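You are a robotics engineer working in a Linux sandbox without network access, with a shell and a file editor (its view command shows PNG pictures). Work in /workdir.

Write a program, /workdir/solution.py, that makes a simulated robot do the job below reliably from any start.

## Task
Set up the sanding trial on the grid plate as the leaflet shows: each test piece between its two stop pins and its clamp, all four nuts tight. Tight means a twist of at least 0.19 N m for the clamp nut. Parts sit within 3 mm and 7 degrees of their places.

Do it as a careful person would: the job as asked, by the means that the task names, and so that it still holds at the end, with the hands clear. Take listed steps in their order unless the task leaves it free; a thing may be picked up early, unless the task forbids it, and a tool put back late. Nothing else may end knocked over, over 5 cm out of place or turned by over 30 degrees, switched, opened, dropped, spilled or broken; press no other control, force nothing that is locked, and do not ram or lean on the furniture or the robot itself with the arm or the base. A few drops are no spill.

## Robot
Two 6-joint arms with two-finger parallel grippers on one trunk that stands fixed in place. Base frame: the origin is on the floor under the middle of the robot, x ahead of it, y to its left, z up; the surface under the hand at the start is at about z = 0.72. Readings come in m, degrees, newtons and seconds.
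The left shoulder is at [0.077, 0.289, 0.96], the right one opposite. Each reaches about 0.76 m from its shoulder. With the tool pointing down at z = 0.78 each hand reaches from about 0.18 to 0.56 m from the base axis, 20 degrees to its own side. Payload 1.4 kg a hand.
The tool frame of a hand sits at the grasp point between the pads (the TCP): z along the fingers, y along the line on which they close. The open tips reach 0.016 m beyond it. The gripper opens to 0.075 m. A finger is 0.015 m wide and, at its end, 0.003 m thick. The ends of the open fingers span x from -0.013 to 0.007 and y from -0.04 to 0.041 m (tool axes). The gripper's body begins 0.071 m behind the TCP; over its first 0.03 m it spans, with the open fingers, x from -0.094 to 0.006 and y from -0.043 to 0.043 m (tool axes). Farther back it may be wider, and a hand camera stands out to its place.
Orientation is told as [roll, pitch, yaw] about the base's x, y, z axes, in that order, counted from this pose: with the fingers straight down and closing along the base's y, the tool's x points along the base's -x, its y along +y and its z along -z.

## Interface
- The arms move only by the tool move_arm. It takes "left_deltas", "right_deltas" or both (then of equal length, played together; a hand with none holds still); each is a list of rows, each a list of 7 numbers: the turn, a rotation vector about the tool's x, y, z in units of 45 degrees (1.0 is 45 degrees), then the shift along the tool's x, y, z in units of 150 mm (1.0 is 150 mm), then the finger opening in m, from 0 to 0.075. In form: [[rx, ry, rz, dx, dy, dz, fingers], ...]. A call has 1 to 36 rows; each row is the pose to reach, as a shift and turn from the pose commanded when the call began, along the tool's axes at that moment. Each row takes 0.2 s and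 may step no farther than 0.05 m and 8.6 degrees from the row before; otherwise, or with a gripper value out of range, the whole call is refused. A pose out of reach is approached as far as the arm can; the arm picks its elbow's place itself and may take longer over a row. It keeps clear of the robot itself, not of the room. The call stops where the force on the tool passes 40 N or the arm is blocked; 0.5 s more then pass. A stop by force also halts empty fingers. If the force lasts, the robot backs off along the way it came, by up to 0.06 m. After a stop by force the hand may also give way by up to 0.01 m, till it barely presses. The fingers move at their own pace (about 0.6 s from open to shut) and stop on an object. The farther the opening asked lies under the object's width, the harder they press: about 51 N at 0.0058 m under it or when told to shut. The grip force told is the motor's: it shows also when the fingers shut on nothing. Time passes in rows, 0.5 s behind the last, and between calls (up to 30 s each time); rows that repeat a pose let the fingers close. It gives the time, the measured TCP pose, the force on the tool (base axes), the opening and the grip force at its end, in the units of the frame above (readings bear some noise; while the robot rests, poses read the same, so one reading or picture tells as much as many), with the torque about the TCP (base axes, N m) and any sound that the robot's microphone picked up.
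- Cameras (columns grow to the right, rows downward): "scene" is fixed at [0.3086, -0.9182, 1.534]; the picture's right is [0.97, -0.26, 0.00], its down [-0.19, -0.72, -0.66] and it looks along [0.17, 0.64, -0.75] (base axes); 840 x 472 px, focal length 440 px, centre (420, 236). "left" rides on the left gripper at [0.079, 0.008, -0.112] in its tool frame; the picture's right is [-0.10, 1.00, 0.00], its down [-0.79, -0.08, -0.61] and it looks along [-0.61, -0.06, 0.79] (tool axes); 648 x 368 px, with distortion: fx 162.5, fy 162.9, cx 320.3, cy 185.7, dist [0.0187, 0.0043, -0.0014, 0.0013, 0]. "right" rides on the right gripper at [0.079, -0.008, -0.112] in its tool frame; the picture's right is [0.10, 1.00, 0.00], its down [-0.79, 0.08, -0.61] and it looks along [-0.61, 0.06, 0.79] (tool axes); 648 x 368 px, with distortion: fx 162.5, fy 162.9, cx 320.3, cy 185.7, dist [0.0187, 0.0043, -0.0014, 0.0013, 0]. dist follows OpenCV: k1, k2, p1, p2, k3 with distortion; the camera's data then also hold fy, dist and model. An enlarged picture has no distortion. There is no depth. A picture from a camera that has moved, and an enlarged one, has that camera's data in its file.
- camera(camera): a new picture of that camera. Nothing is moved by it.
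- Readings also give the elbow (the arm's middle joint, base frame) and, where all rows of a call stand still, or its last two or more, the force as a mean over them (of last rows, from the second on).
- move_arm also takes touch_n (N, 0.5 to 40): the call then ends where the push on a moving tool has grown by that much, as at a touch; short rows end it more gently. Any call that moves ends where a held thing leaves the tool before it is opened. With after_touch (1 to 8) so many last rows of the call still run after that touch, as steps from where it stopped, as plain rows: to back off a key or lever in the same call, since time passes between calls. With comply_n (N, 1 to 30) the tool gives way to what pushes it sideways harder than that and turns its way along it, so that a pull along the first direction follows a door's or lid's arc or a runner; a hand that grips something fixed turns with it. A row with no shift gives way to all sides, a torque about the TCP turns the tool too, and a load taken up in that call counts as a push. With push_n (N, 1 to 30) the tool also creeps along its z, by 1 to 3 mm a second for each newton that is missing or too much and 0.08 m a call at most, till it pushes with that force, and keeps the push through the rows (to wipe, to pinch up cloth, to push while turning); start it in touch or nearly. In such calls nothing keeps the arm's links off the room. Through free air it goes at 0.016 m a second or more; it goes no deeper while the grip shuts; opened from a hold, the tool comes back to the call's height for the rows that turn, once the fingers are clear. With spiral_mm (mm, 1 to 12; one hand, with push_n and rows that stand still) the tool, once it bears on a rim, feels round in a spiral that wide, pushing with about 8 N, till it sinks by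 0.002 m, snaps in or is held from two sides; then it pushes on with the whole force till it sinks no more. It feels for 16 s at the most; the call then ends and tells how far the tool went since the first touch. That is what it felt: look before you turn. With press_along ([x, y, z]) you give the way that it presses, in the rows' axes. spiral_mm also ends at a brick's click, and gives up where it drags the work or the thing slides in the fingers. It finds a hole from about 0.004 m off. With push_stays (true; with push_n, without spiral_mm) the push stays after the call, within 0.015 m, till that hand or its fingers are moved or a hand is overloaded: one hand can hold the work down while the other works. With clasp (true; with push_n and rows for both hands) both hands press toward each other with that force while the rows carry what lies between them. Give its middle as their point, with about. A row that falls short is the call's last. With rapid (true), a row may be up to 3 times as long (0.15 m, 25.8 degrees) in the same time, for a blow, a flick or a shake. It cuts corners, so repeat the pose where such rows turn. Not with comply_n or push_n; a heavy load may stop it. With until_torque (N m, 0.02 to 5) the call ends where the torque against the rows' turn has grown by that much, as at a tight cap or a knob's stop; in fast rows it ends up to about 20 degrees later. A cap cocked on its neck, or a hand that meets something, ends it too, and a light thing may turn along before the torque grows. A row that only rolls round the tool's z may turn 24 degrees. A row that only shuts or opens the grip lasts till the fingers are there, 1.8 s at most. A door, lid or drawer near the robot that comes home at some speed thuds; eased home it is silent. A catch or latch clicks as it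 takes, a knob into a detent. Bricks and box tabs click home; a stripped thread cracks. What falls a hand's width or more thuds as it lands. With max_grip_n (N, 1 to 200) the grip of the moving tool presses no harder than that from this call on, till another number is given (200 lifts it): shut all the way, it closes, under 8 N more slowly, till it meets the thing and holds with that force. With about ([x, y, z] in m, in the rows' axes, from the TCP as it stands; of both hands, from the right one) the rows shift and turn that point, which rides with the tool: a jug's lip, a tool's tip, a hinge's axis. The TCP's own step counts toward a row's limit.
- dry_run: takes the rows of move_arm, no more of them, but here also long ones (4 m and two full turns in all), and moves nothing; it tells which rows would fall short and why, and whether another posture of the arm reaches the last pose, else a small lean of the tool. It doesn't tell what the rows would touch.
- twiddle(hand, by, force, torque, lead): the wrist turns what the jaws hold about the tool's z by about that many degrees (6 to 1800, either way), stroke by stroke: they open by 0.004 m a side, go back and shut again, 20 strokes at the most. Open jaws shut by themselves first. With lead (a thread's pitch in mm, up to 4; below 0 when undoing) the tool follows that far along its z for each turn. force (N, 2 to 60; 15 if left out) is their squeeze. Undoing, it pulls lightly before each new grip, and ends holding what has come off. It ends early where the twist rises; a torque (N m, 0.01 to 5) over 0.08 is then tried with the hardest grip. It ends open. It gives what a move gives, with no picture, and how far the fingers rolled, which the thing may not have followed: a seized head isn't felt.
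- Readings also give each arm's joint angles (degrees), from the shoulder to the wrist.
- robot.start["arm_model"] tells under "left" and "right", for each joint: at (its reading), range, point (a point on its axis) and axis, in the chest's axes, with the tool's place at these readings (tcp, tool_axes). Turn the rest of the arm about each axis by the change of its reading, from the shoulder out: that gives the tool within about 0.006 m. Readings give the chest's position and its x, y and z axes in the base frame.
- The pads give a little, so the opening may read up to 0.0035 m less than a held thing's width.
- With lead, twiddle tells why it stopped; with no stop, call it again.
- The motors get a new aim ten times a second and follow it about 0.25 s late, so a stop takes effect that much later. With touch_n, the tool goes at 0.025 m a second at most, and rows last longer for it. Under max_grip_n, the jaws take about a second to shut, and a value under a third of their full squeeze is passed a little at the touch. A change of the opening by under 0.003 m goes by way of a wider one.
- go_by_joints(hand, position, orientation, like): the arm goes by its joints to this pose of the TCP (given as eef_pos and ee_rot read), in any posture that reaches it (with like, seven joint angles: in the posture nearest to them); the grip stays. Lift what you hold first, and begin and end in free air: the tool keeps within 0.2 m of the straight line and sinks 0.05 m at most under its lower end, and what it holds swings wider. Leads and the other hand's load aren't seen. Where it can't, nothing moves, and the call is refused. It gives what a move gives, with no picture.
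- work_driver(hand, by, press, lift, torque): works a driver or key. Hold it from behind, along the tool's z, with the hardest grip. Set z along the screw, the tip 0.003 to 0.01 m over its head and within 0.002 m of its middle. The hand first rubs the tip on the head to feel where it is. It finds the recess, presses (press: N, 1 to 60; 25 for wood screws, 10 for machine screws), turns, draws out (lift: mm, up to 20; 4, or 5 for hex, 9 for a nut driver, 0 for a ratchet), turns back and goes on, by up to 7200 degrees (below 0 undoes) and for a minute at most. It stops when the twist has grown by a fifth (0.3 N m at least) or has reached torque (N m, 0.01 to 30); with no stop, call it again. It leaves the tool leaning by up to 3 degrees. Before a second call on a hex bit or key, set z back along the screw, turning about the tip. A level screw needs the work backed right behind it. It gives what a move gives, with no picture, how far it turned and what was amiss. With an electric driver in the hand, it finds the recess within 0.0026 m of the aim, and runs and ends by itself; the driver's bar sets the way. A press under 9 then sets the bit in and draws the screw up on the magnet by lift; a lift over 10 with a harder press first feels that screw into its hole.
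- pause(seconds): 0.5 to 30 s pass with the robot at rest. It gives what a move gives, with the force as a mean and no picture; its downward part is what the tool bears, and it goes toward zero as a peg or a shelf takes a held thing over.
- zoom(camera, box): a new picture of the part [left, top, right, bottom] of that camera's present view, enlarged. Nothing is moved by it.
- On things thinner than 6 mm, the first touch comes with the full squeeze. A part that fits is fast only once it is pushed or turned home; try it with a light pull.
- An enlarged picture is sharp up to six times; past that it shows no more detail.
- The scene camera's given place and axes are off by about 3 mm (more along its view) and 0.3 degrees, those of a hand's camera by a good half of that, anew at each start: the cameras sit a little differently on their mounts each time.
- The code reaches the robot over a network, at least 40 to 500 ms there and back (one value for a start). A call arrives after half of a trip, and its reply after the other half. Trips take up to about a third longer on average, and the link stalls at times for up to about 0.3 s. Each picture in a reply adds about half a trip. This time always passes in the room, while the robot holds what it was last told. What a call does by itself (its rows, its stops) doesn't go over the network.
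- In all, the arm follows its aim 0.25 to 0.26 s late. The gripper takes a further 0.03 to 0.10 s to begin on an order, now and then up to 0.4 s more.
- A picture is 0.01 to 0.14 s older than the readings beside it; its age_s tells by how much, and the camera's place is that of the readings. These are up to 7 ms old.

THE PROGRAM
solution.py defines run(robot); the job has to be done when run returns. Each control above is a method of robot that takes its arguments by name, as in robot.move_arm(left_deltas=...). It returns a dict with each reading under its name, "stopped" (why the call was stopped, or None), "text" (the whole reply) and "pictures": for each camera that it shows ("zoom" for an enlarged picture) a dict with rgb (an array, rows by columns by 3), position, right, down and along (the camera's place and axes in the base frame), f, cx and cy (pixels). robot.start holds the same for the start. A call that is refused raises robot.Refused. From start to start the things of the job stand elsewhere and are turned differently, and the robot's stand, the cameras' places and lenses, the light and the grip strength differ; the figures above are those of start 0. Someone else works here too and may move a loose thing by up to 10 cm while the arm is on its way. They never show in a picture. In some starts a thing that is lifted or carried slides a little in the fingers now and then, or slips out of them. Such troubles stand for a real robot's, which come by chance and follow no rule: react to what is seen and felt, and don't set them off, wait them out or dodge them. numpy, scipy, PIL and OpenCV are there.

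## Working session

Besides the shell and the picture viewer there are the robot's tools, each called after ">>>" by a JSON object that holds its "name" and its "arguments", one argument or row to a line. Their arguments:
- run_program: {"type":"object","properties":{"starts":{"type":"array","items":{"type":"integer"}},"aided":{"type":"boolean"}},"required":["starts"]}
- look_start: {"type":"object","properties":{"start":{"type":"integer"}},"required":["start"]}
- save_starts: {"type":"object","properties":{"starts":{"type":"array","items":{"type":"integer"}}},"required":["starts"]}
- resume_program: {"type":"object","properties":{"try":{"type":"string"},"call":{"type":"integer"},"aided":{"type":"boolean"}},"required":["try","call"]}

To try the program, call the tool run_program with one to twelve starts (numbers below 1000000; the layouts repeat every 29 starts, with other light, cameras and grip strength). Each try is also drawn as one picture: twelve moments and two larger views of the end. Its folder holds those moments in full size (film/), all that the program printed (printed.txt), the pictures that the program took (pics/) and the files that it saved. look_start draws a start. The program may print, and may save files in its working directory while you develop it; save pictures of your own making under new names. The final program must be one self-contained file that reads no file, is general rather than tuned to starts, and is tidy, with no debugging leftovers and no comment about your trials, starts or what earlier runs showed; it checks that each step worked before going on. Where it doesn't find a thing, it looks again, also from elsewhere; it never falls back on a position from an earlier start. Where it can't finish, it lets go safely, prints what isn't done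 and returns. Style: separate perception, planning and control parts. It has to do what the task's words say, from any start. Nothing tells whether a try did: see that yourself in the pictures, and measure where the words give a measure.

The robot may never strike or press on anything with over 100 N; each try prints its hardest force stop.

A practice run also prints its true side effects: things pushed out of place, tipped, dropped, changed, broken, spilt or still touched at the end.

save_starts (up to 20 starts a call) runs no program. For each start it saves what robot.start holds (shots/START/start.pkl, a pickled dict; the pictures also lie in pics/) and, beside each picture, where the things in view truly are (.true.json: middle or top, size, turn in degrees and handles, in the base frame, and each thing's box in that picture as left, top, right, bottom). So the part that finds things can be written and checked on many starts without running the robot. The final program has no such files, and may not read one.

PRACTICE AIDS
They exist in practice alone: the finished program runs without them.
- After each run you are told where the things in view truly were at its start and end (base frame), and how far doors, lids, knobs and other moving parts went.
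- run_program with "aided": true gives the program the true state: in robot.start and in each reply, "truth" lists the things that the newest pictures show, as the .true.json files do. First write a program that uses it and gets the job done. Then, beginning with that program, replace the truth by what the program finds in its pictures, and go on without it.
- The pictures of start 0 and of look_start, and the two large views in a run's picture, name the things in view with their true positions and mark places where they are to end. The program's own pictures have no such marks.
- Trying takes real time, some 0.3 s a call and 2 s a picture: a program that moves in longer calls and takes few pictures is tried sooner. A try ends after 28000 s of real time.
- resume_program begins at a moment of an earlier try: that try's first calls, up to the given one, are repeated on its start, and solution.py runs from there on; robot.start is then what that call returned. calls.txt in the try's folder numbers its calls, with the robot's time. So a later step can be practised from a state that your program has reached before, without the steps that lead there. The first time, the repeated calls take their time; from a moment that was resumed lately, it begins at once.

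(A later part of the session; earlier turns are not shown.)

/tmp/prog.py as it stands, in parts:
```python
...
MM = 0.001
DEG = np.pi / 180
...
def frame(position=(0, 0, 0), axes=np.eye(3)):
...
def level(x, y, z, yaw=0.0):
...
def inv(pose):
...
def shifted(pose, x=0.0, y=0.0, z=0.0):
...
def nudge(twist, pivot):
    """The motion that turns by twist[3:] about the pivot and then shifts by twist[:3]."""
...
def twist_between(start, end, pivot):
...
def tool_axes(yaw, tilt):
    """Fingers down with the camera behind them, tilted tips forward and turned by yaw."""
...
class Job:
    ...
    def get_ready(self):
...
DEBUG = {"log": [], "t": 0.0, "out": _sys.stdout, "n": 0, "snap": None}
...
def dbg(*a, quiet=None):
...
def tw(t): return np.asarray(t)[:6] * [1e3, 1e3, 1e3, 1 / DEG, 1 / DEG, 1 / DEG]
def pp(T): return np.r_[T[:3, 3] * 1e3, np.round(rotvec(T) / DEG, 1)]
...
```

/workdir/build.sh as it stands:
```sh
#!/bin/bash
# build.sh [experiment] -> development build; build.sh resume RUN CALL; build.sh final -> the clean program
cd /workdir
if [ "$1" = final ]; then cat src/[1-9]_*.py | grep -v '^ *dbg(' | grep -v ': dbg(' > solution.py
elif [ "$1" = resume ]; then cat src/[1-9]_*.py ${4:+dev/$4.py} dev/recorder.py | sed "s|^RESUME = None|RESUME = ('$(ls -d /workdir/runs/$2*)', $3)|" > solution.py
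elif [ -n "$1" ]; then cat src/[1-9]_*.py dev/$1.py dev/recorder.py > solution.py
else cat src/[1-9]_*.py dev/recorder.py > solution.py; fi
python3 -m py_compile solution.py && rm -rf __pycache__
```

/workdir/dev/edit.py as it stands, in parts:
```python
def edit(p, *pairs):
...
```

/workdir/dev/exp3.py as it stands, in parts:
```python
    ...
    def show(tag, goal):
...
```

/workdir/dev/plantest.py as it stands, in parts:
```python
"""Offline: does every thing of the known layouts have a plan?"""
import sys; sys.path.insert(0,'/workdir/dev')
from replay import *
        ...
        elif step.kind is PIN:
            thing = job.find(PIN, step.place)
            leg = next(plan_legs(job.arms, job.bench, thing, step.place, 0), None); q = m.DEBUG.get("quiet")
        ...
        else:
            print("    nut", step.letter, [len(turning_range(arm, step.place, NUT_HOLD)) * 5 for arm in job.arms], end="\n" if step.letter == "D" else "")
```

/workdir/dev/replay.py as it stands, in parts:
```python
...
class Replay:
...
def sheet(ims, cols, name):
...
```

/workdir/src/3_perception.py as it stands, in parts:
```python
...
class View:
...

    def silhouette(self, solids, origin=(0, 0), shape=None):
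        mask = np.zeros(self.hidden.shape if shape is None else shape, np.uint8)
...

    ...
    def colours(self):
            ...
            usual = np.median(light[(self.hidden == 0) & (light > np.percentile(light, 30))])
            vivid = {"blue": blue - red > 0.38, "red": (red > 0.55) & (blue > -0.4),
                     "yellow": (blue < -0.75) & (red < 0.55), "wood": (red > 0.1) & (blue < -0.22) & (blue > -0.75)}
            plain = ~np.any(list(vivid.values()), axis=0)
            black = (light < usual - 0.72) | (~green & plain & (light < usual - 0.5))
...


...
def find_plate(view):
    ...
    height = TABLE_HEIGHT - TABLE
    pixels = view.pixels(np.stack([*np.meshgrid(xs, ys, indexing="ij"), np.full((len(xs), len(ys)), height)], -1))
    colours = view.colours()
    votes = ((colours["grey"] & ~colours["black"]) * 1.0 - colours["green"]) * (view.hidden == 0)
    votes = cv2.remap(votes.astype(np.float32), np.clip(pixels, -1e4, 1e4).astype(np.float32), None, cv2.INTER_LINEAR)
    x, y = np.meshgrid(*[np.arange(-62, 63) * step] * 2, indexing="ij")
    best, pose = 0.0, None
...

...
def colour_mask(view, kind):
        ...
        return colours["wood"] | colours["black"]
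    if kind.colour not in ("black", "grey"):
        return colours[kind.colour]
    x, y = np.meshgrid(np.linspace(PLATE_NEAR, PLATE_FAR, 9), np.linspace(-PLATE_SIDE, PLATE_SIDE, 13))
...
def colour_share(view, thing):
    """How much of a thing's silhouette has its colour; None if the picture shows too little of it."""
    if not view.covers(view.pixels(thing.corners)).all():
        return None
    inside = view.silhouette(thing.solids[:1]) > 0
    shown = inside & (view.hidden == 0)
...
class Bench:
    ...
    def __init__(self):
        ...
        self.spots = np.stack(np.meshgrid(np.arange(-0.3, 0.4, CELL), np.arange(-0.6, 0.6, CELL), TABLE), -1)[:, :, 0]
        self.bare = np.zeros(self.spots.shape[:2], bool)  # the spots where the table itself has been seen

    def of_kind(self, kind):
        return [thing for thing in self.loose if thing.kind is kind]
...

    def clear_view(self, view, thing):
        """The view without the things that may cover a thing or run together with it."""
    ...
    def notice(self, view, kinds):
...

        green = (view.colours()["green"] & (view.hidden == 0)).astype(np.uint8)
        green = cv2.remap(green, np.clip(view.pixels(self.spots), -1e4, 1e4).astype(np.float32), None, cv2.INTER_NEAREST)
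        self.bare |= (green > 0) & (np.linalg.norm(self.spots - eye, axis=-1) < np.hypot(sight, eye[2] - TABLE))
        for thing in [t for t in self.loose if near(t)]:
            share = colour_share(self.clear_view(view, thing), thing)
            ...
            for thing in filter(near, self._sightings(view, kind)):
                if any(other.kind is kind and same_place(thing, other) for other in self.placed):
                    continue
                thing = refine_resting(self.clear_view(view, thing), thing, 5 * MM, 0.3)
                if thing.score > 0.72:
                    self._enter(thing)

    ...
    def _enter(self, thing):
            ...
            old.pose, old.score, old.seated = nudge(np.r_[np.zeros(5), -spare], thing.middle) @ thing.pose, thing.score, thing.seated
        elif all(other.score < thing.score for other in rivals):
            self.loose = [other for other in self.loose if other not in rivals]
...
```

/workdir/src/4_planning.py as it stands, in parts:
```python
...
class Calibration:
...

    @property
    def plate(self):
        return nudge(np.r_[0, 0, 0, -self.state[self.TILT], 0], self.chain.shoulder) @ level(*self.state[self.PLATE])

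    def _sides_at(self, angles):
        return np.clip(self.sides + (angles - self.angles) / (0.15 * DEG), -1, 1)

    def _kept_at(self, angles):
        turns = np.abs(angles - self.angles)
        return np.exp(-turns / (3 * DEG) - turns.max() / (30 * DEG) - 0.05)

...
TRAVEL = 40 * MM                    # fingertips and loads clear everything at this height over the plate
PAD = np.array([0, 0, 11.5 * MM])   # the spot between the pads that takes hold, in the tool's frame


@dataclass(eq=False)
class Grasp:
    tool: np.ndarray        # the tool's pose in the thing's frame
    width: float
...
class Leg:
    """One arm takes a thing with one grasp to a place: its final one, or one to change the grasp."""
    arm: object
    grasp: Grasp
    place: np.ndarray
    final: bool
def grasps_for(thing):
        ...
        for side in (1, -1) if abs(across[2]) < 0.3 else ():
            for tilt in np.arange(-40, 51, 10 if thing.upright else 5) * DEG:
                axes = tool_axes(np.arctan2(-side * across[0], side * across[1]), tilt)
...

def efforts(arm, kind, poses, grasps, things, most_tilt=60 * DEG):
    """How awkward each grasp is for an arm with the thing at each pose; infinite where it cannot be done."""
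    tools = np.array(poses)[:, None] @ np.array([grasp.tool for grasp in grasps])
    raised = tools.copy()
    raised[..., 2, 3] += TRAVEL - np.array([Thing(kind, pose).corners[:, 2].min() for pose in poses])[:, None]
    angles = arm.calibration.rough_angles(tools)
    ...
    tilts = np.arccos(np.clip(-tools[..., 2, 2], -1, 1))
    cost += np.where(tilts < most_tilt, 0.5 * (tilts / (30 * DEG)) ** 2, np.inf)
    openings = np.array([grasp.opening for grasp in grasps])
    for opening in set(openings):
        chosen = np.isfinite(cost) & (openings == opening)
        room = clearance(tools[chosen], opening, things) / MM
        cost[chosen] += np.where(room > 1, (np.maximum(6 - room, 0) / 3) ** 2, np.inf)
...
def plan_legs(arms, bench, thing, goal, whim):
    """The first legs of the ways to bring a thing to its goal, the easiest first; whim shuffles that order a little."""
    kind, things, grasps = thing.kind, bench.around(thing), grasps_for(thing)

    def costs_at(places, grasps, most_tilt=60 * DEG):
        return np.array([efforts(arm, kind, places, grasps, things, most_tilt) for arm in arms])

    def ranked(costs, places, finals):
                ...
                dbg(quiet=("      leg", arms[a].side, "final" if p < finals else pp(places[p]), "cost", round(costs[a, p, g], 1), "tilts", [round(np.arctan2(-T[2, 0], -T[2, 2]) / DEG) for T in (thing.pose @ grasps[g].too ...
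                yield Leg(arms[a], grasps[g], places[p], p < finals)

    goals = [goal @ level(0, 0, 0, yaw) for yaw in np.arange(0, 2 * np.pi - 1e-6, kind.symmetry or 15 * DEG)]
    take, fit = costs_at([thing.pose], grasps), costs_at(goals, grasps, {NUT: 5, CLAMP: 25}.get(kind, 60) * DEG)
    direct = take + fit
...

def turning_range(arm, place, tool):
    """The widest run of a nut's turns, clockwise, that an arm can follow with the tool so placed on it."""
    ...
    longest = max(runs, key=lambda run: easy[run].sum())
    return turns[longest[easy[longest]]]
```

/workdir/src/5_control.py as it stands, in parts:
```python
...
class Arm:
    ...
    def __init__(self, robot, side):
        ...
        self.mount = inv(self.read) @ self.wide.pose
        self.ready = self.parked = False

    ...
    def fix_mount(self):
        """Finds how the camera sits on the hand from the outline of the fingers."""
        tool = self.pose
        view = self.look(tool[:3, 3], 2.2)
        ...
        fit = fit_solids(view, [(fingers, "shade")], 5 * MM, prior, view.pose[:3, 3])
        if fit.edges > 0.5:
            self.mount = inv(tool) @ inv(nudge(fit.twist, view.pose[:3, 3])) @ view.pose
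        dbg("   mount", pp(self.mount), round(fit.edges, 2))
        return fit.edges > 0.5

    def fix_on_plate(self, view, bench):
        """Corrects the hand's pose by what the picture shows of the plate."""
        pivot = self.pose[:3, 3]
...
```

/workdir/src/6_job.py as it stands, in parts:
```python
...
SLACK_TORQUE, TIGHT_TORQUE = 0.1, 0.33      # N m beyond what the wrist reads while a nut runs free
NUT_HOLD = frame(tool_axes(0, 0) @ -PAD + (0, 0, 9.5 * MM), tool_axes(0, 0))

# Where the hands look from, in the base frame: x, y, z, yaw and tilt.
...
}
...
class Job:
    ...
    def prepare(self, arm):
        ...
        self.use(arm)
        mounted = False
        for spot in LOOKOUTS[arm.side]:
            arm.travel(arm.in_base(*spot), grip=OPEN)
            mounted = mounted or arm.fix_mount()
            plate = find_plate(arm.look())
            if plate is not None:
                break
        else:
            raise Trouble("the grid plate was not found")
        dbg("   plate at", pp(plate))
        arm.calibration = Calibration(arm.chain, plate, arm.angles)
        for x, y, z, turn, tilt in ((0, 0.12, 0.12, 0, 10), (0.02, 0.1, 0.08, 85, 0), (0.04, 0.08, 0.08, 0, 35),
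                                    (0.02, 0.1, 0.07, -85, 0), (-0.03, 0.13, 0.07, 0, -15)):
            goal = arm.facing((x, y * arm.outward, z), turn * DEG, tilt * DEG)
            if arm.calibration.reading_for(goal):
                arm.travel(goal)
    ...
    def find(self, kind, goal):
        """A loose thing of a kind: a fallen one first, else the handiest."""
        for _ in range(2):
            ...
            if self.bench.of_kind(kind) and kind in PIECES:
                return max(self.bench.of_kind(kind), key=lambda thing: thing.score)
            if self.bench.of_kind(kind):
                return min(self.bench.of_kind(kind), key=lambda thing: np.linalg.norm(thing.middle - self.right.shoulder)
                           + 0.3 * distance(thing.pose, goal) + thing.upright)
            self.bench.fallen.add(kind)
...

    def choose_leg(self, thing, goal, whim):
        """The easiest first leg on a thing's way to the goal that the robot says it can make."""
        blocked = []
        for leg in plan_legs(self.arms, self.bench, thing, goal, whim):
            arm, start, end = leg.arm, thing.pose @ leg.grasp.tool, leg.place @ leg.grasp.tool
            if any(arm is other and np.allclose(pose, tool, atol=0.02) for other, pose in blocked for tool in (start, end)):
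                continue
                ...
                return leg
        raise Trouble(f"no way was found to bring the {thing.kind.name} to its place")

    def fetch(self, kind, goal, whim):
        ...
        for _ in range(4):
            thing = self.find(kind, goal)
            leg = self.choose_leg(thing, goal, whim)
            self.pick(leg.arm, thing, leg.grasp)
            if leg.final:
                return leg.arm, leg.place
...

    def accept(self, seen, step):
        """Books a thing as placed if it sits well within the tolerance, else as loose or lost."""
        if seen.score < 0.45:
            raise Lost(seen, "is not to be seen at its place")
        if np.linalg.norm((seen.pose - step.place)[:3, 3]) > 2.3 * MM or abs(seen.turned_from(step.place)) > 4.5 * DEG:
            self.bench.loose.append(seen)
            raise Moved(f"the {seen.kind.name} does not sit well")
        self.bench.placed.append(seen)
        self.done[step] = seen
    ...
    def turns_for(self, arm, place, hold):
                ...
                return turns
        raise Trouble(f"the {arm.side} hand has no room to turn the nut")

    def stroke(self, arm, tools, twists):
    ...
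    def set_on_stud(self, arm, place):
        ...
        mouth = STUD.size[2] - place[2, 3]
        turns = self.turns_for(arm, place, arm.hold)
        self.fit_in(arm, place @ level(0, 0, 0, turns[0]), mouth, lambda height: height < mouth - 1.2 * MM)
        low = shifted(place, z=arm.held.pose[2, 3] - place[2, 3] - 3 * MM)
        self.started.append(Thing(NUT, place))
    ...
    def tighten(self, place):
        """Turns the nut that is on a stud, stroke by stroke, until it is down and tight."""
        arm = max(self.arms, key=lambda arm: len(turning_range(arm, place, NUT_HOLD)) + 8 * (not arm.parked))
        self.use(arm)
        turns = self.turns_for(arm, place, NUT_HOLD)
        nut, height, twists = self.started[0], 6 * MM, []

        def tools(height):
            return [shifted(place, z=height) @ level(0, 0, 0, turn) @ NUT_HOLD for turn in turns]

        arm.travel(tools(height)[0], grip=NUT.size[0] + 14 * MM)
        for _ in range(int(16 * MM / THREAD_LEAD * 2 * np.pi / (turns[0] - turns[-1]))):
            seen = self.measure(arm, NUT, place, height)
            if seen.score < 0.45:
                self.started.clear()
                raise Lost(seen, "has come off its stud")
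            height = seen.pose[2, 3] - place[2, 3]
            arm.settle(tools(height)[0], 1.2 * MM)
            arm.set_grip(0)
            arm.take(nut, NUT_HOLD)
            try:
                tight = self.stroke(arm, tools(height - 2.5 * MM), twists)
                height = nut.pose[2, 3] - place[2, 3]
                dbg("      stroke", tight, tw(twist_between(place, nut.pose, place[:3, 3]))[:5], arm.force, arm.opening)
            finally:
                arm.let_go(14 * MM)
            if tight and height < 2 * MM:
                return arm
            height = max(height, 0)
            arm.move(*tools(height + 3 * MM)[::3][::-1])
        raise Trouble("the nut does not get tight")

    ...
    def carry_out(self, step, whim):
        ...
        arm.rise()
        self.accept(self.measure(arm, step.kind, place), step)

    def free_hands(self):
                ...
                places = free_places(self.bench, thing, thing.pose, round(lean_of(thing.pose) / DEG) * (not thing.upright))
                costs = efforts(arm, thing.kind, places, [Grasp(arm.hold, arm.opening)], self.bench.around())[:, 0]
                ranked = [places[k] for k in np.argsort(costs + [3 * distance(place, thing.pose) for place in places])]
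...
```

```bash
cd /workdir && cp -r src src_bak_028 && python3 - <<'EOF'
import sys; sys.path.insert(0,'/workdir/dev')
from edit import edit
edit("src/2_parts.py",
('''    @property
    def corners(self):
        return np.concatenate(self.solids)

    @property
    def size(self):''', '''    @property
    def vivid(self):
        return self.colour not in ("black", "grey")

    @property
    def corners(self):
        return np.concatenate(self.solids)

    @property
    def size(self):'''))
edit("src/3_perception.py",
('''            vivid = {"blue": blue - red > 0.38, "red": (red > 0.55) & (blue > -0.4),
                     "yellow": (blue < -0.75) & (red < 0.55), "wood": (red > 0.1) & (blue < -0.22) & (blue > -0.75)}
''', '''            yellow = (cv2.dilate(np.uint8((blue < -0.75) & (red < 0.55)), np.ones((5, 5))) > 0) & (blue < -0.5)
            vivid = {"blue": blue - red > 0.38, "red": (red > 0.55) & (blue > -0.4), "yellow": yellow,
                     "wood": (red > 0.1) & (blue < -0.22) & ~yellow}
'''),
('''    if kind.colour not in ("black", "grey"):
        return colours[kind.colour]''', '''    if kind.vivid:
        return colours[kind.colour]'''),
('''    if not view.covers(view.pixels(thing.corners)).all():
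        return None
''', '''    blends_in = thing.kind.colour == "grey" and any(surface_at(corner) > TABLE for corner in thing.corners)
    if blends_in or not view.covers(view.pixels(thing.corners)).all():
        return None
'''),
('''        self.bare = np.zeros(self.spots.shape[:2], bool)  # the spots where the table itself has been seen
''', '''        self.bare = np.zeros(self.spots.shape[:2], bool)  # the spots where the table itself has been seen
        self.covered = self.bare.copy()                   # those where something else has been seen
'''),
('''    def clear_view(self, view, thing):''', '''    def leaflet_height(self, points):
        """How high the leaflet is at these points: it is what rises, leaning back, behind the plate."""
        board = np.uint8(self.covered & ~self.bare & (self.spots[..., 0] > PLATE_FAR + 0.03))
        heights = TABLE + 1.7 * CELL * np.cumsum(cv2.morphologyEx(board, cv2.MORPH_OPEN, np.ones((21, 7))), axis=1)
        column, row = np.moveaxis(np.round((points - self.spots[0, 0])[..., :2] / CELL).astype(int), -1, 0)
        return heights[np.clip(row, 0, heights.shape[0] - 1), np.clip(column, 0, heights.shape[1] - 1)]

    def on_table(self, thing):
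        """Whether a thing lies on the plate or amid bare table, unlike a drawing on the leaflet."""
        near = np.linalg.norm((self.spots - thing.middle)[..., :2], axis=-1) < thing.kind.size.max() / 2 + 0.06
        return surface_at(thing.middle) > TABLE or self.bare[near].sum() > 0.15 * near.sum()

    def clear_view(self, view, thing):'''),
('''        green = (view.colours()["green"] & (view.hidden == 0)).astype(np.uint8)
        green = cv2.remap(green, np.clip(view.pixels(self.spots), -1e4, 1e4).astype(np.float32), None, cv2.INTER_NEAREST)
        self.bare |= (green > 0) & (np.linalg.norm(self.spots - eye, axis=-1) < np.hypot(sight, eye[2] - TABLE))
''', '''        votes = view.at(self.spots, np.where(view.colours()["green"], 1, -1))
        ranges = np.linalg.norm((self.spots - eye)[..., :2], axis=-1)
        self.bare |= (votes > 0.5) & (ranges < 1.3 * sight)
        self.covered |= (votes < -0.5) & (ranges < 1.6 * sight)
'''),
('''                if any(other.kind is kind and same_place(thing, other) for other in self.placed):
                    continue
                thing = refine_resting(self.clear_view(view, thing), thing, 5 * MM, 0.3)
                if thing.score > 0.72:
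''', '''                if not self.on_table(thing) or any(other.kind is kind and same_place(thing, other) for other in self.placed):
                    continue
                thing = refine_resting(self.clear_view(view, thing), thing, 5 * MM, 0.3)
                if thing.score > (0.6 if kind.vivid else 0.72):
'''),
('''        elif all(other.score < thing.score for other in rivals):''',
 '''        elif all((other.kind.vivid, other.score) < (thing.kind.vivid, thing.score) for other in rivals):'''),
('''    def silhouette(self, solids''', '''    def at(self, points, image):
        """An image's values where a grid of points shows in this picture, and zero where it does not."""
        pixels = np.clip(self.pixels(points), -1e4, 1e4).astype(np.float32)
        return cv2.remap(np.float32(image * (self.hidden == 0)), pixels, None, cv2.INTER_LINEAR)

    def silhouette(self, solids'''),
('''    pixels = view.pixels(np.stack([*np.meshgrid(xs, ys, indexing="ij"), np.full((len(xs), len(ys)), height)], -1))
    colours = view.colours()
    votes = ((colours["grey"] & ~colours["black"]) * 1.0 - colours["green"]) * (view.hidden == 0)
    votes = cv2.remap(votes.astype(np.float32), np.clip(pixels, -1e4, 1e4).astype(np.float32), None, cv2.INTER_LINEAR)
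''', '''    colours = view.colours()
    votes = view.at(np.stack(np.meshgrid(xs, ys, height, indexing="ij"), -1)[:, :, 0],
                    (colours["grey"] & ~colours["black"]) * 1.0 - colours["green"])
'''))
edit("src/4_planning.py",
('''    tool: np.ndarray        # the tool's pose in the thing's frame''', '''    tool: np.ndarray        # the tool's pose in the thing's frame'''),
('''    arm: object
    grasp: Grasp''', '''    arm: object
    thing: Thing
    grasp: Grasp'''),
('''            for tilt in np.arange(-40, 51, 10 if thing.upright else 5) * DEG:''',
 '''            for tilt in np.r_[-40:30:10 if thing.upright else 5, 30:51:5] * DEG:'''),
('''def efforts(arm, kind, poses, grasps, things, most_tilt=60 * DEG):
    """How awkward each grasp is for an arm with the thing at each pose; infinite where it cannot be done."""
''', '''def efforts(arm, bench, thing, poses, grasps, most_tilt=60 * DEG):
    """How awkward each grasp is for an arm with the thing at each pose; infinite where it cannot be done."""
'''),
('''np.array([Thing(kind, pose).corners[:, 2].min() for pose in poses])[:, None]''', '''np.array([Thing(thing.kind, pose).corners[:, 2].min() for pose in poses])[:, None]'''),
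('''    cost += np.where(tilts < most_tilt, 0.5 * (tilts / (30 * DEG)) ** 2, np.inf)
''', '''    cost += np.where(tilts < most_tilt, 2 * (tilts / most_tilt) ** 2, np.inf)
    corners = BODY_CORNERS @ tools[..., :3, :3].swapaxes(-1, -2) + tools[..., None, :3, 3]
    leaflet = bench.leaflet_height(corners)
    cost += np.clip((leaflet + 0.03 - corners[..., 2]) * (leaflet > TABLE) / 0.015, 0, 6).max(-1)
'''),
('''clearance(tools[chosen], opening, things) / MM''', '''clearance(tools[chosen], opening, bench.around(thing)) / MM'''),
('''PAD = np.array([0, 0, 11.5 * MM])   # the spot between the pads that takes hold, in the tool's frame
''', '''PAD = np.array([0, 0, 11.5 * MM])   # the spot between the pads that takes hold, in the tool's frame
BODY_CORNERS = np.array([(-94, -50, -71), (-94, 50, -71), (6, -60, -71), (6, 60, -71), (103, 0, -122)]) * MM
'''),
('''    kind, things, grasps = thing.kind, bench.around(thing), grasps_for(thing)
''', '''    kind, grasps = thing.kind, grasps_for(thing)
'''),
('''efforts(arm, kind, places, grasps, things, most_tilt)''', '''efforts(arm, bench, thing, places, grasps, most_tilt)'''),
('''yield Leg(arms[a], grasps[g]''', '''yield Leg(arms[a], thing, grasps[g]'''),
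('''{NUT: 5, CLAMP: 25}.get(kind, 60) * DEG)''', '''(25 if kind in (NUT, CLAMP) else 60) * DEG)'''),
('''def turning_range(arm, place, tool):''', '''def nut_hold(tilt):
    """The tool's pose on a nut that is to be turned."""
    return frame(tool_axes(0, tilt) @ -PAD + (0, 0, 10.5 * MM), tool_axes(0, tilt))


def turning_range(arm, place, tool):'''),
('''    return turns[longest[easy[longest]]]

''', '''    return turns[longest[easy[longest]]]


def ways_to_turn(arms, place):
    """Each arm with each hold on a nut, the ones with long strokes and upright fingers first."""
    def merit(arm, tilt):
        return len(turning_range(arm, place, nut_hold(tilt))) + 8 * (not arm.parked) - abs(tilt) / (2 * DEG)

    ways = [(arm, tilt * DEG) for arm in arms for tilt in (0, -10, -20, 10, 20)]
    return [(arm, nut_hold(tilt)) for arm, tilt in sorted(ways, key=lambda way: -merit(*way))]

'''))
edit("src/5_control.py",
('''        self.ready = self.parked = False''', '''        self.mounted = self.ready = self.parked = False'''),
('''        """Finds how the camera sits on the hand from the outline of the fingers."""
''', '''        """Finds how the camera sits on the hand from the outline of the fingers, unless that is known."""
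        if self.mounted:
            return
'''),
('''        if fit.edges > 0.5:
            self.mount = inv(tool) @ inv(nudge(fit.twist, view.pose[:3, 3])) @ view.pose
''', '''        if fit.edges > 0.5:
            self.mount, self.mounted = inv(tool) @ inv(nudge(fit.twist, view.pose[:3, 3])) @ view.pose, True
'''),
('''        return fit.edges > 0.5

    def fix_on''', '''
    def fix_on'''))
edit("src/6_job.py",
('''NUT_HOLD = frame(tool_axes(0, 0) @ -PAD + (0, 0, 9.5 * MM), tool_axes(0, 0))
''', ''),
('''        mounted = False
        for spot in LOOKOUTS[arm.side]:
            arm.travel(arm.in_base(*spot), grip=OPEN)
            mounted = mounted or arm.fix_mount()
            plate = find_plate(arm.look())
            if plate is not None:
                break
        else:
            raise Trouble("the grid plate was not found")
        dbg("   plate at", pp(plate))
        arm.calibration = Calibration(arm.chain, plate, arm.angles)
''', '''        for spot in LOOKOUTS[arm.side]:
            arm.calibration = Calibration(arm.chain, np.eye(4), arm.angles)
            arm.move(arm.in_base(*spot), grip=OPEN)
            arm.fix_mount()
            plate = find_plate(arm.look())
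            if plate is not None and self.calibrate(arm, plate):
                return
        raise Trouble("the grid plate was not found")

    def calibrate(self, arm, plate):
        """Shows the plate to an arm's camera from several postures; tells whether its holes were made out."""
        dbg("   plate at", pp(plate))
        arm.calibration = Calibration(arm.chain, plate, arm.angles)
'''),
('''                mounted = mounted or arm.fix_mount()
        if not arm.ready:
            raise Trouble(f"the {arm.side} camera could not make out the plate's holes")
''', '''                arm.fix_mount()
        return arm.ready
'''),
('''        """A loose thing of a kind: a fallen one first, else the handiest."""''', '''        """The loose things of a kind: fallen ones first, then the handiest."""'''),
('''                return max(self.bench.of_kind(kind), key=lambda thing: thing.score)
''', '''                return [max(self.bench.of_kind(kind), key=lambda thing: thing.score)]
'''),
('''                return min(self.bench.of_kind(kind), key=lambda thing: np.linalg.norm(thing.middle - self.right.shoulder)
                           + 0.3''', '''                return sorted(self.bench.of_kind(kind), key=lambda thing: np.linalg.norm(thing.middle - self.right.shoulder)
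                              + 0.3'''),
('''    def choose_leg(self, thing, goal, whim):
        """The easiest first leg on a thing's way to the goal that the robot says it can make."""
        blocked = []
        for leg in plan_legs(self.arms, self.bench, thing, goal, whim):
            arm, start, end = leg.arm, thing.pose @ leg.grasp.tool, leg.place @ leg.grasp.tool
''', '''    def choose_leg(self, things, goal, whim):
        """The easiest first leg, on the way of one of the things to the goal, that the robot says it can make."""
        blocked = []
        for leg in (leg for thing in things for leg in plan_legs(self.arms, self.bench, thing, goal, whim)):
            arm, start, end = leg.arm, leg.thing.pose @ leg.grasp.tool, leg.place @ leg.grasp.tool
'''),
('''        raise Trouble(f"no way was found to bring the {thing.kind.name} to its place")''',
'''        self.bench.loose = [thing for thing in self.bench.loose if thing not in things]
        raise Lost(things[0], "lies where no hand can take it")'''),
('''            thing = self.find(kind, goal)
            leg = self.choose_leg(thing, goal, whim)
            self.pick(leg.arm, thing, leg.grasp)
''', '''            leg = self.choose_leg(self.find(kind, goal), goal, whim)
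            self.pick(leg.arm, leg.thing, leg.grasp)
'''),
('''    def accept(self, seen, step):
        """Books a thing as placed if it sits well within the tolerance, else as loose or lost."""
        if seen.score < 0.45:
            raise Lost(seen, "is not to be seen at its place")
        if np.linalg.norm((seen.pose - step.place)[:3, 3]) > 2.3 * MM or abs(seen.turned_from(step.place)) > 4.5 * DEG:
            self.bench.loose.append(seen)
            raise Moved(f"the {seen.kind.name} does not sit well")
''', '''    def accept(self, seen, step, failures):
        """Books a thing as placed if it sits well within the tolerance, else as loose or lost."""
        if seen.score < 0.35:
            raise Lost(seen, "is not to be seen at its place")
        within = min(2.0 + 0.2 * failures, 2.6) * MM
        if np.linalg.norm((seen.pose - step.place)[:3, 3]) > within or abs(seen.turned_from(step.place)) > 4.5 * DEG:
            self.bench.loose.append(seen)
            raise Trouble(f"the {seen.kind.name} does not sit well")
'''),
('''        raise Trouble(f"the {arm.side} hand has no room to turn the nut")
''', '''        return turns[:0]
'''),
('''        turns = self.turns_for(arm, place, arm.hold)
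        self.fit_in(arm, place @ level(0, 0, 0, turns[0]), mouth''', '''        turns = self.turns_for(arm, place, arm.hold)
        turns = turns if len(turns) else np.zeros(1)
        self.fit_in(arm, place @ level(0, 0, 0, turns[0]), mouth'''),
('''        arm = max(self.arms, key=lambda arm: len(turning_range(arm, place, NUT_HOLD)) + 8 * (not arm.parked))
        self.use(arm)
        turns = self.turns_for(arm, place, NUT_HOLD)
        nut, height, twists = self.started[0], 6 * MM, []

        def tools(height):
            return [shifted(place, z=height) @ level(0, 0, 0, turn) @ NUT_HOLD for turn in turns]

        arm.travel(tools(height)[0], grip=NUT.size[0] + 14 * MM)
        for _ in range(int(16 * MM / THREAD_LEAD * 2 * np.pi / (turns[0] - turns[-1]))):
            seen = self.measure(arm, NUT, place, height)
            if seen.score < 0.45:
                self.started.clear()
                raise Lost(seen, "has come off its stud")
            height = seen.pose[2, 3] - place[2, 3]
            arm.settle(tools(height)[0], 1.2 * MM)
            arm.set_grip(0)
            arm.take(nut, NUT_HOLD)
            try:
                tight = self.stroke(arm, tools(height - 2.5 * MM), twists)
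                height = nut.pose[2, 3] - place[2, 3]
                dbg("      stroke", tight, tw(twist_between(place, nut.pose, place[:3, 3]))[:5], arm.force, arm.opening)
            finally:
                arm.let_go(14 * MM)
            if tight and height < 2 * MM:
                return arm
            height = max(height, 0)
            arm.move(*tools(height + 3 * MM)[::3][::-1])
''', '''        for arm, hold in ways_to_turn(self.arms, place):
            self.use(arm)
            turns = self.turns_for(arm, place, hold)
            if len(turns):
                break
        else:
            raise Trouble("no hand has room to turn the nut")
        nut, height, twists = self.started[0], 6 * MM, []
        advance = THREAD_LEAD * (turns[0] - turns[-1]) / (2 * np.pi)

        def tools(height):
            return [shifted(place, z=height) @ level(0, 0, 0, turn) @ hold for turn in turns]

        arm.travel(tools(height)[0], grip=NUT.size[0] + 14 * MM)
        for count in range(int(16 * MM / advance)):
            seen = self.measure(arm, NUT, place, height)
            if seen.score > 0.35:
                height = max(0, height + (seen.pose[2, 3] - place[2, 3] - height) * (0.6 if count else 1))
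            arm.settle(tools(height)[0], 1.2 * MM)
            arm.set_grip(0)
            if abs(arm.opening - NUT.size[0]) > 5 * MM:
                arm.set_grip(NUT.size[0] + 14 * MM)
                raise Lost(self.started.pop(), "has come off its stud")
            arm.take(nut, hold)
            try:
                tight = self.stroke(arm, tools(max(height - 2.5 * MM, -1.5 * MM)), twists)
                dbg("      stroke", tight, round(height / MM, 1), tw(twist_between(place, nut.pose, place[:3, 3]))[:5], arm.force, arm.opening)
            finally:
                arm.let_go(14 * MM)
            if tight and height < 2.5 * MM:
                return arm
            height = max(height - advance, 0)
            arm.move(*tools(height + 3 * MM)[::3][::-1])
'''),
('''self.accept(self.measure(arm, step.kind, place), step)''', '''self.accept(self.measure(arm, step.kind, place), step, whim)'''),
('''efforts(arm, thing.kind, places, [Grasp(arm.hold, arm.opening)], self.bench.around())[:, 0]''', '''efforts(arm, self.bench, thing, places, [Grasp(arm.hold, arm.opening)])[:, 0]'''),
)
edit("dev/plantest.py", ("job.find(PIN, step.place)", "job.find(PIN, step.place)[0]"),
 ("[len(turning_range(arm, step.place, NUT_HOLD)) * 5 for arm in job.arms]", "[(arm.side, round(np.arcsin(hold[0, 2]) / DEG), len(turning_range(arm, step.place, hold)) * 5) for arm, hold in ways_to_turn(job.arms, step.place)[:1]]"))
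EOF
python3 dev/plantest.py
```

```text
0 plate [ 416. -200.  736.    0.    0.    0.]
    nut A [('right', 0, 235)]    nut B [('right', 0, 235)]    nut C [('right', 0, 235)]    nut D [('right', 0, 235)]
1 plate [ 416. -248.  736.    0.    0.    0.]
    nut A [('right', 0, 235)]    nut B [('right', 0, 235)]    nut C [('right', 0, 235)]    nut D [('right', 0, 235)]
2 plate [ 468. -200.  736.    0.    0.    0.]
    brass test piece C right final cost 4.3 tilts [40, 40] yaws 30 90 width 36
    nut A [('right', 0, 235)]    nut B [('right', 0, 235)]    nut C [('right', 0, 235)]    nut D [('right', 0, 235)]
3 plate [ 460. -192.  736.    0.    0.    0.]
    nut A [('right', 0, 235)]    nut B [('right', 0, 235)]    nut C [('right', 0, 235)]    nut D [('right', 0, 235)]
4 plate [ 416. -304.  736.    0.    0.    0.]
    nut A [('right', 0, 235)]    nut B [('right', 0, 235)]    nut C [('right', 0, 235)]    nut D [('right', 0, 235)]
5 plate [ 464. -160.  736.    0.    0.    0.]
    brass test piece C left [ -20.  260.  -16.   -0.   -0. -120.] cost 5.5 tilts [30, 30] yaws -57 -30 width 36
    lacquered test piece D left [-60. 240. -16.   0.   0.  60.] cost 3.4 tilts [0, 0] yaws -66 -30 width 68
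    nut A [('right', 0, 235)]    nut B [('right', 0, 235)]    nut C [('right', 0, 235)]    nut D [('right', 0, 235)]
6 plate [ 412. -256.  736.    0.    0.    0.]
    nut A [('right', 0, 235)]    nut B [('right', 0, 235)]    nut C [('right', 0, 235)]    nut D [('right', 0, 235)]
7 plate [360. -96. 736.   0.   0.   0.]
    clamp A right [ -68.85 -240.    -16.      0.      0.      0.  ] cost 4.5 tilts [-30, -30] yaws -23 0 width 31
    nut A [('left', 0, 215)]    nut B [('right', 0, 215)]    nut C [('right', 0, 225)]    nut D [('right', 0, 245)]
8 plate [ 372. -152.  736.    0.    0.    0.]
    primed test piece B left [-100.  260.  -16.   -0.   -0.  -90.] cost 3.6 tilts [-20, -20] yaws 14 -90 width 50
    nut A [('right', 0, 225)]    nut B [('right', 0, 235)]    nut C [('right', 0, 245)]    nut D [('right', 0, 245)]
9 plate [ 420. -196.  736.    0.    0.    0.]
    brass test piece C left [-20. 260. -16.   0.   0. -30.] cost 5.0 tilts [30, 30] yaws -16 -30 width 50
    nut A [('right', 0, 235)]    nut B [('right', 0, 235)]    nut C [('right', 0, 235)]    nut D [('right', 0, 235)]
10 plate [ 460. -152.  736.    0.    0.    0.]
    brass test piece C left final cost 4.2 tilts [40, 40] yaws -68 -90 width 36
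    lacquered test piece D left [  0. 240. -16.   0.   0.  60.] cost 3.6 tilts [0, 0] yaws -72 -30 width 68
    nut A [('right', 0, 235)]    nut B [('right', 0, 235)]    nut C [('right', 0, 235)]    nut D [('right', 0, 235)]
11 plate [ 368. -252.  736.    0.    0.    0.]
    nut A [('right', 0, 230)]    nut B [('right', 0, 245)]    nut C [('right', 0, 245)]    nut D [('right', 0, 245)]
12 plate [ 360. -104.  736.    0.    0.    0.]
    primed test piece B left [-80. 260. -16.   0.   0. -30.] cost 3.5 tilts [-20, -20] yaws 6 -30 width 50
    clamp A right final cost 4.4 tilts [-20, -20] yaws -14 0 width 31
    nut A [('left', 0, 210)]    nut B [('right', 0, 215)]    nut C [('right', 0, 225)]    nut D [('right', 0, 245)]
13 plate [ 316. -156.  736.    0.    0.    0.]
    lacquered test piece D left [  60.  260.  -16.   -0.   -0. -120.] cost 3.3 tilts [0, 0] yaws -20 -30 width 68
    clamp A right final cost 6.6 tilts [-20, -20] yaws -16 0 width 31
    nut A [('right', -10, 155)]    nut B [('right', -10, 170)]    nut C [('right', -10, 170)]    nut D [('right', -10, 185)]
14 plate [ 356. -296.  736.    0.    0.    0.]
    nut A [('right', 0, 225)]    nut B [('right', 0, 245)]    nut C [('right', 0, 245)]    nut D [('right', 0, 245)]
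```

```bash
cd /workdir && cat > dev/maptest.py <<'EOF'
import sys; sys.path.insert(0,'/workdir/dev')
from replay import *
m = program(); m.DEBUG["out"] = open("/tmp/show.txt", "w")
ims = []
for folder in sys.argv[1:]:
    job = m.Job(Replay(glob.glob("/workdir/runs/" + folder)[0], m.DEBUG))
    try: job.get_ready()
    except End as e: print(e)
    b = job.bench
    im = np.zeros(b.bare.shape + (3,), np.uint8); im[b.covered] = (120, 120, 120); im[b.bare] = (0, 120, 0)
    h = b.leaflet_height(b.spots) - m.TABLE
    im[h > 0] = np.c_[np.clip(100 + 600 * h[h > 0], 0, 255), 0 * h[h > 0], 0 * h[h > 0]]
    im = cv2.resize(np.ascontiguousarray(im.transpose(1, 0, 2)[::-1, ::-1]), None, fx=5, fy=5, interpolation=cv2.INTER_NEAREST)
    for t in b.loose + [b.plate]:
        p = np.c_[(0.595 - t.corners[:, 1]) * 500, (0.395 - t.corners[:, 0]) * 500]
        cv2.polylines(im, [cv2.convexHull(p.astype(np.int32))], True, (255, 255, 0))
    print(folder, {k.name: len(b.of_kind(k)) for k in m.KINDS})
    ims.append(im)
sheet(ims, 2, "show")
EOF
python3 dev/maptest.py 028_start3 028_start7 028_start12 027_start0
```

```text
call 14: recorded camera, now move_arm
028_start3 {'pin rack': 0, 'stop pin': 0, 'clamp': 0, 'nut': 0, 'beech test piece': 1, 'primed test piece': 1, 'brass test piece': 1, 'lacquered test piece': 1}
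028_start7 {'pin rack': 1, 'stop pin': 6, 'clamp': 4, 'nut': 4, 'beech test piece': 1, 'primed test piece': 1, 'brass test piece': 1, 'lacquered test piece': 1}
call 22: recorded camera, now move_arm
028_start12 {'pin rack': 0, 'stop pin': 0, 'clamp': 1, 'nut': 0, 'beech test piece': 1, 'primed test piece': 1, 'brass test piece': 1, 'lacquered test piece': 1}
end of record
027_start0 {'pin rack': 0, 'stop pin': 0, 'clamp': 0, 'nut': 0, 'beech test piece': 0, 'primed test piece': 0, 'brass test piece': 0, 'lacquered test piece': 0}
```

View /workdir/pics/show.png

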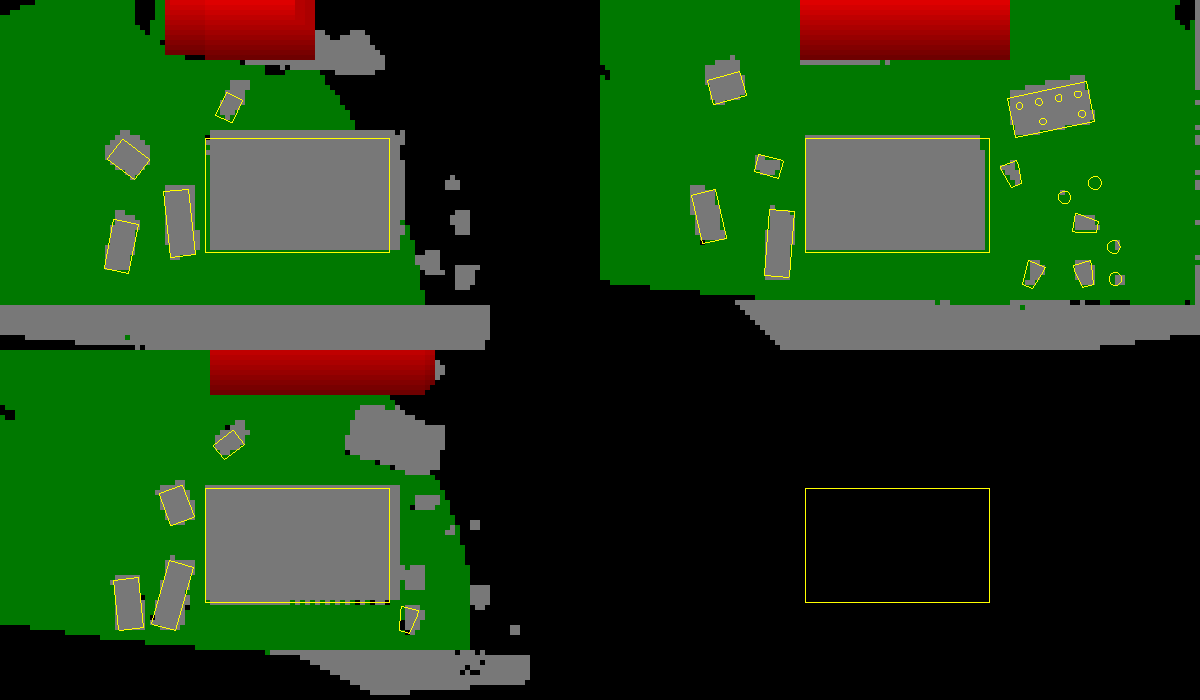

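```bash
cd /workdir && sed -i 's/np.ones((21, 7))/np.ones((21, 5))/' src/3_perception.py && ./build.sh
```

```text
(no output)
```

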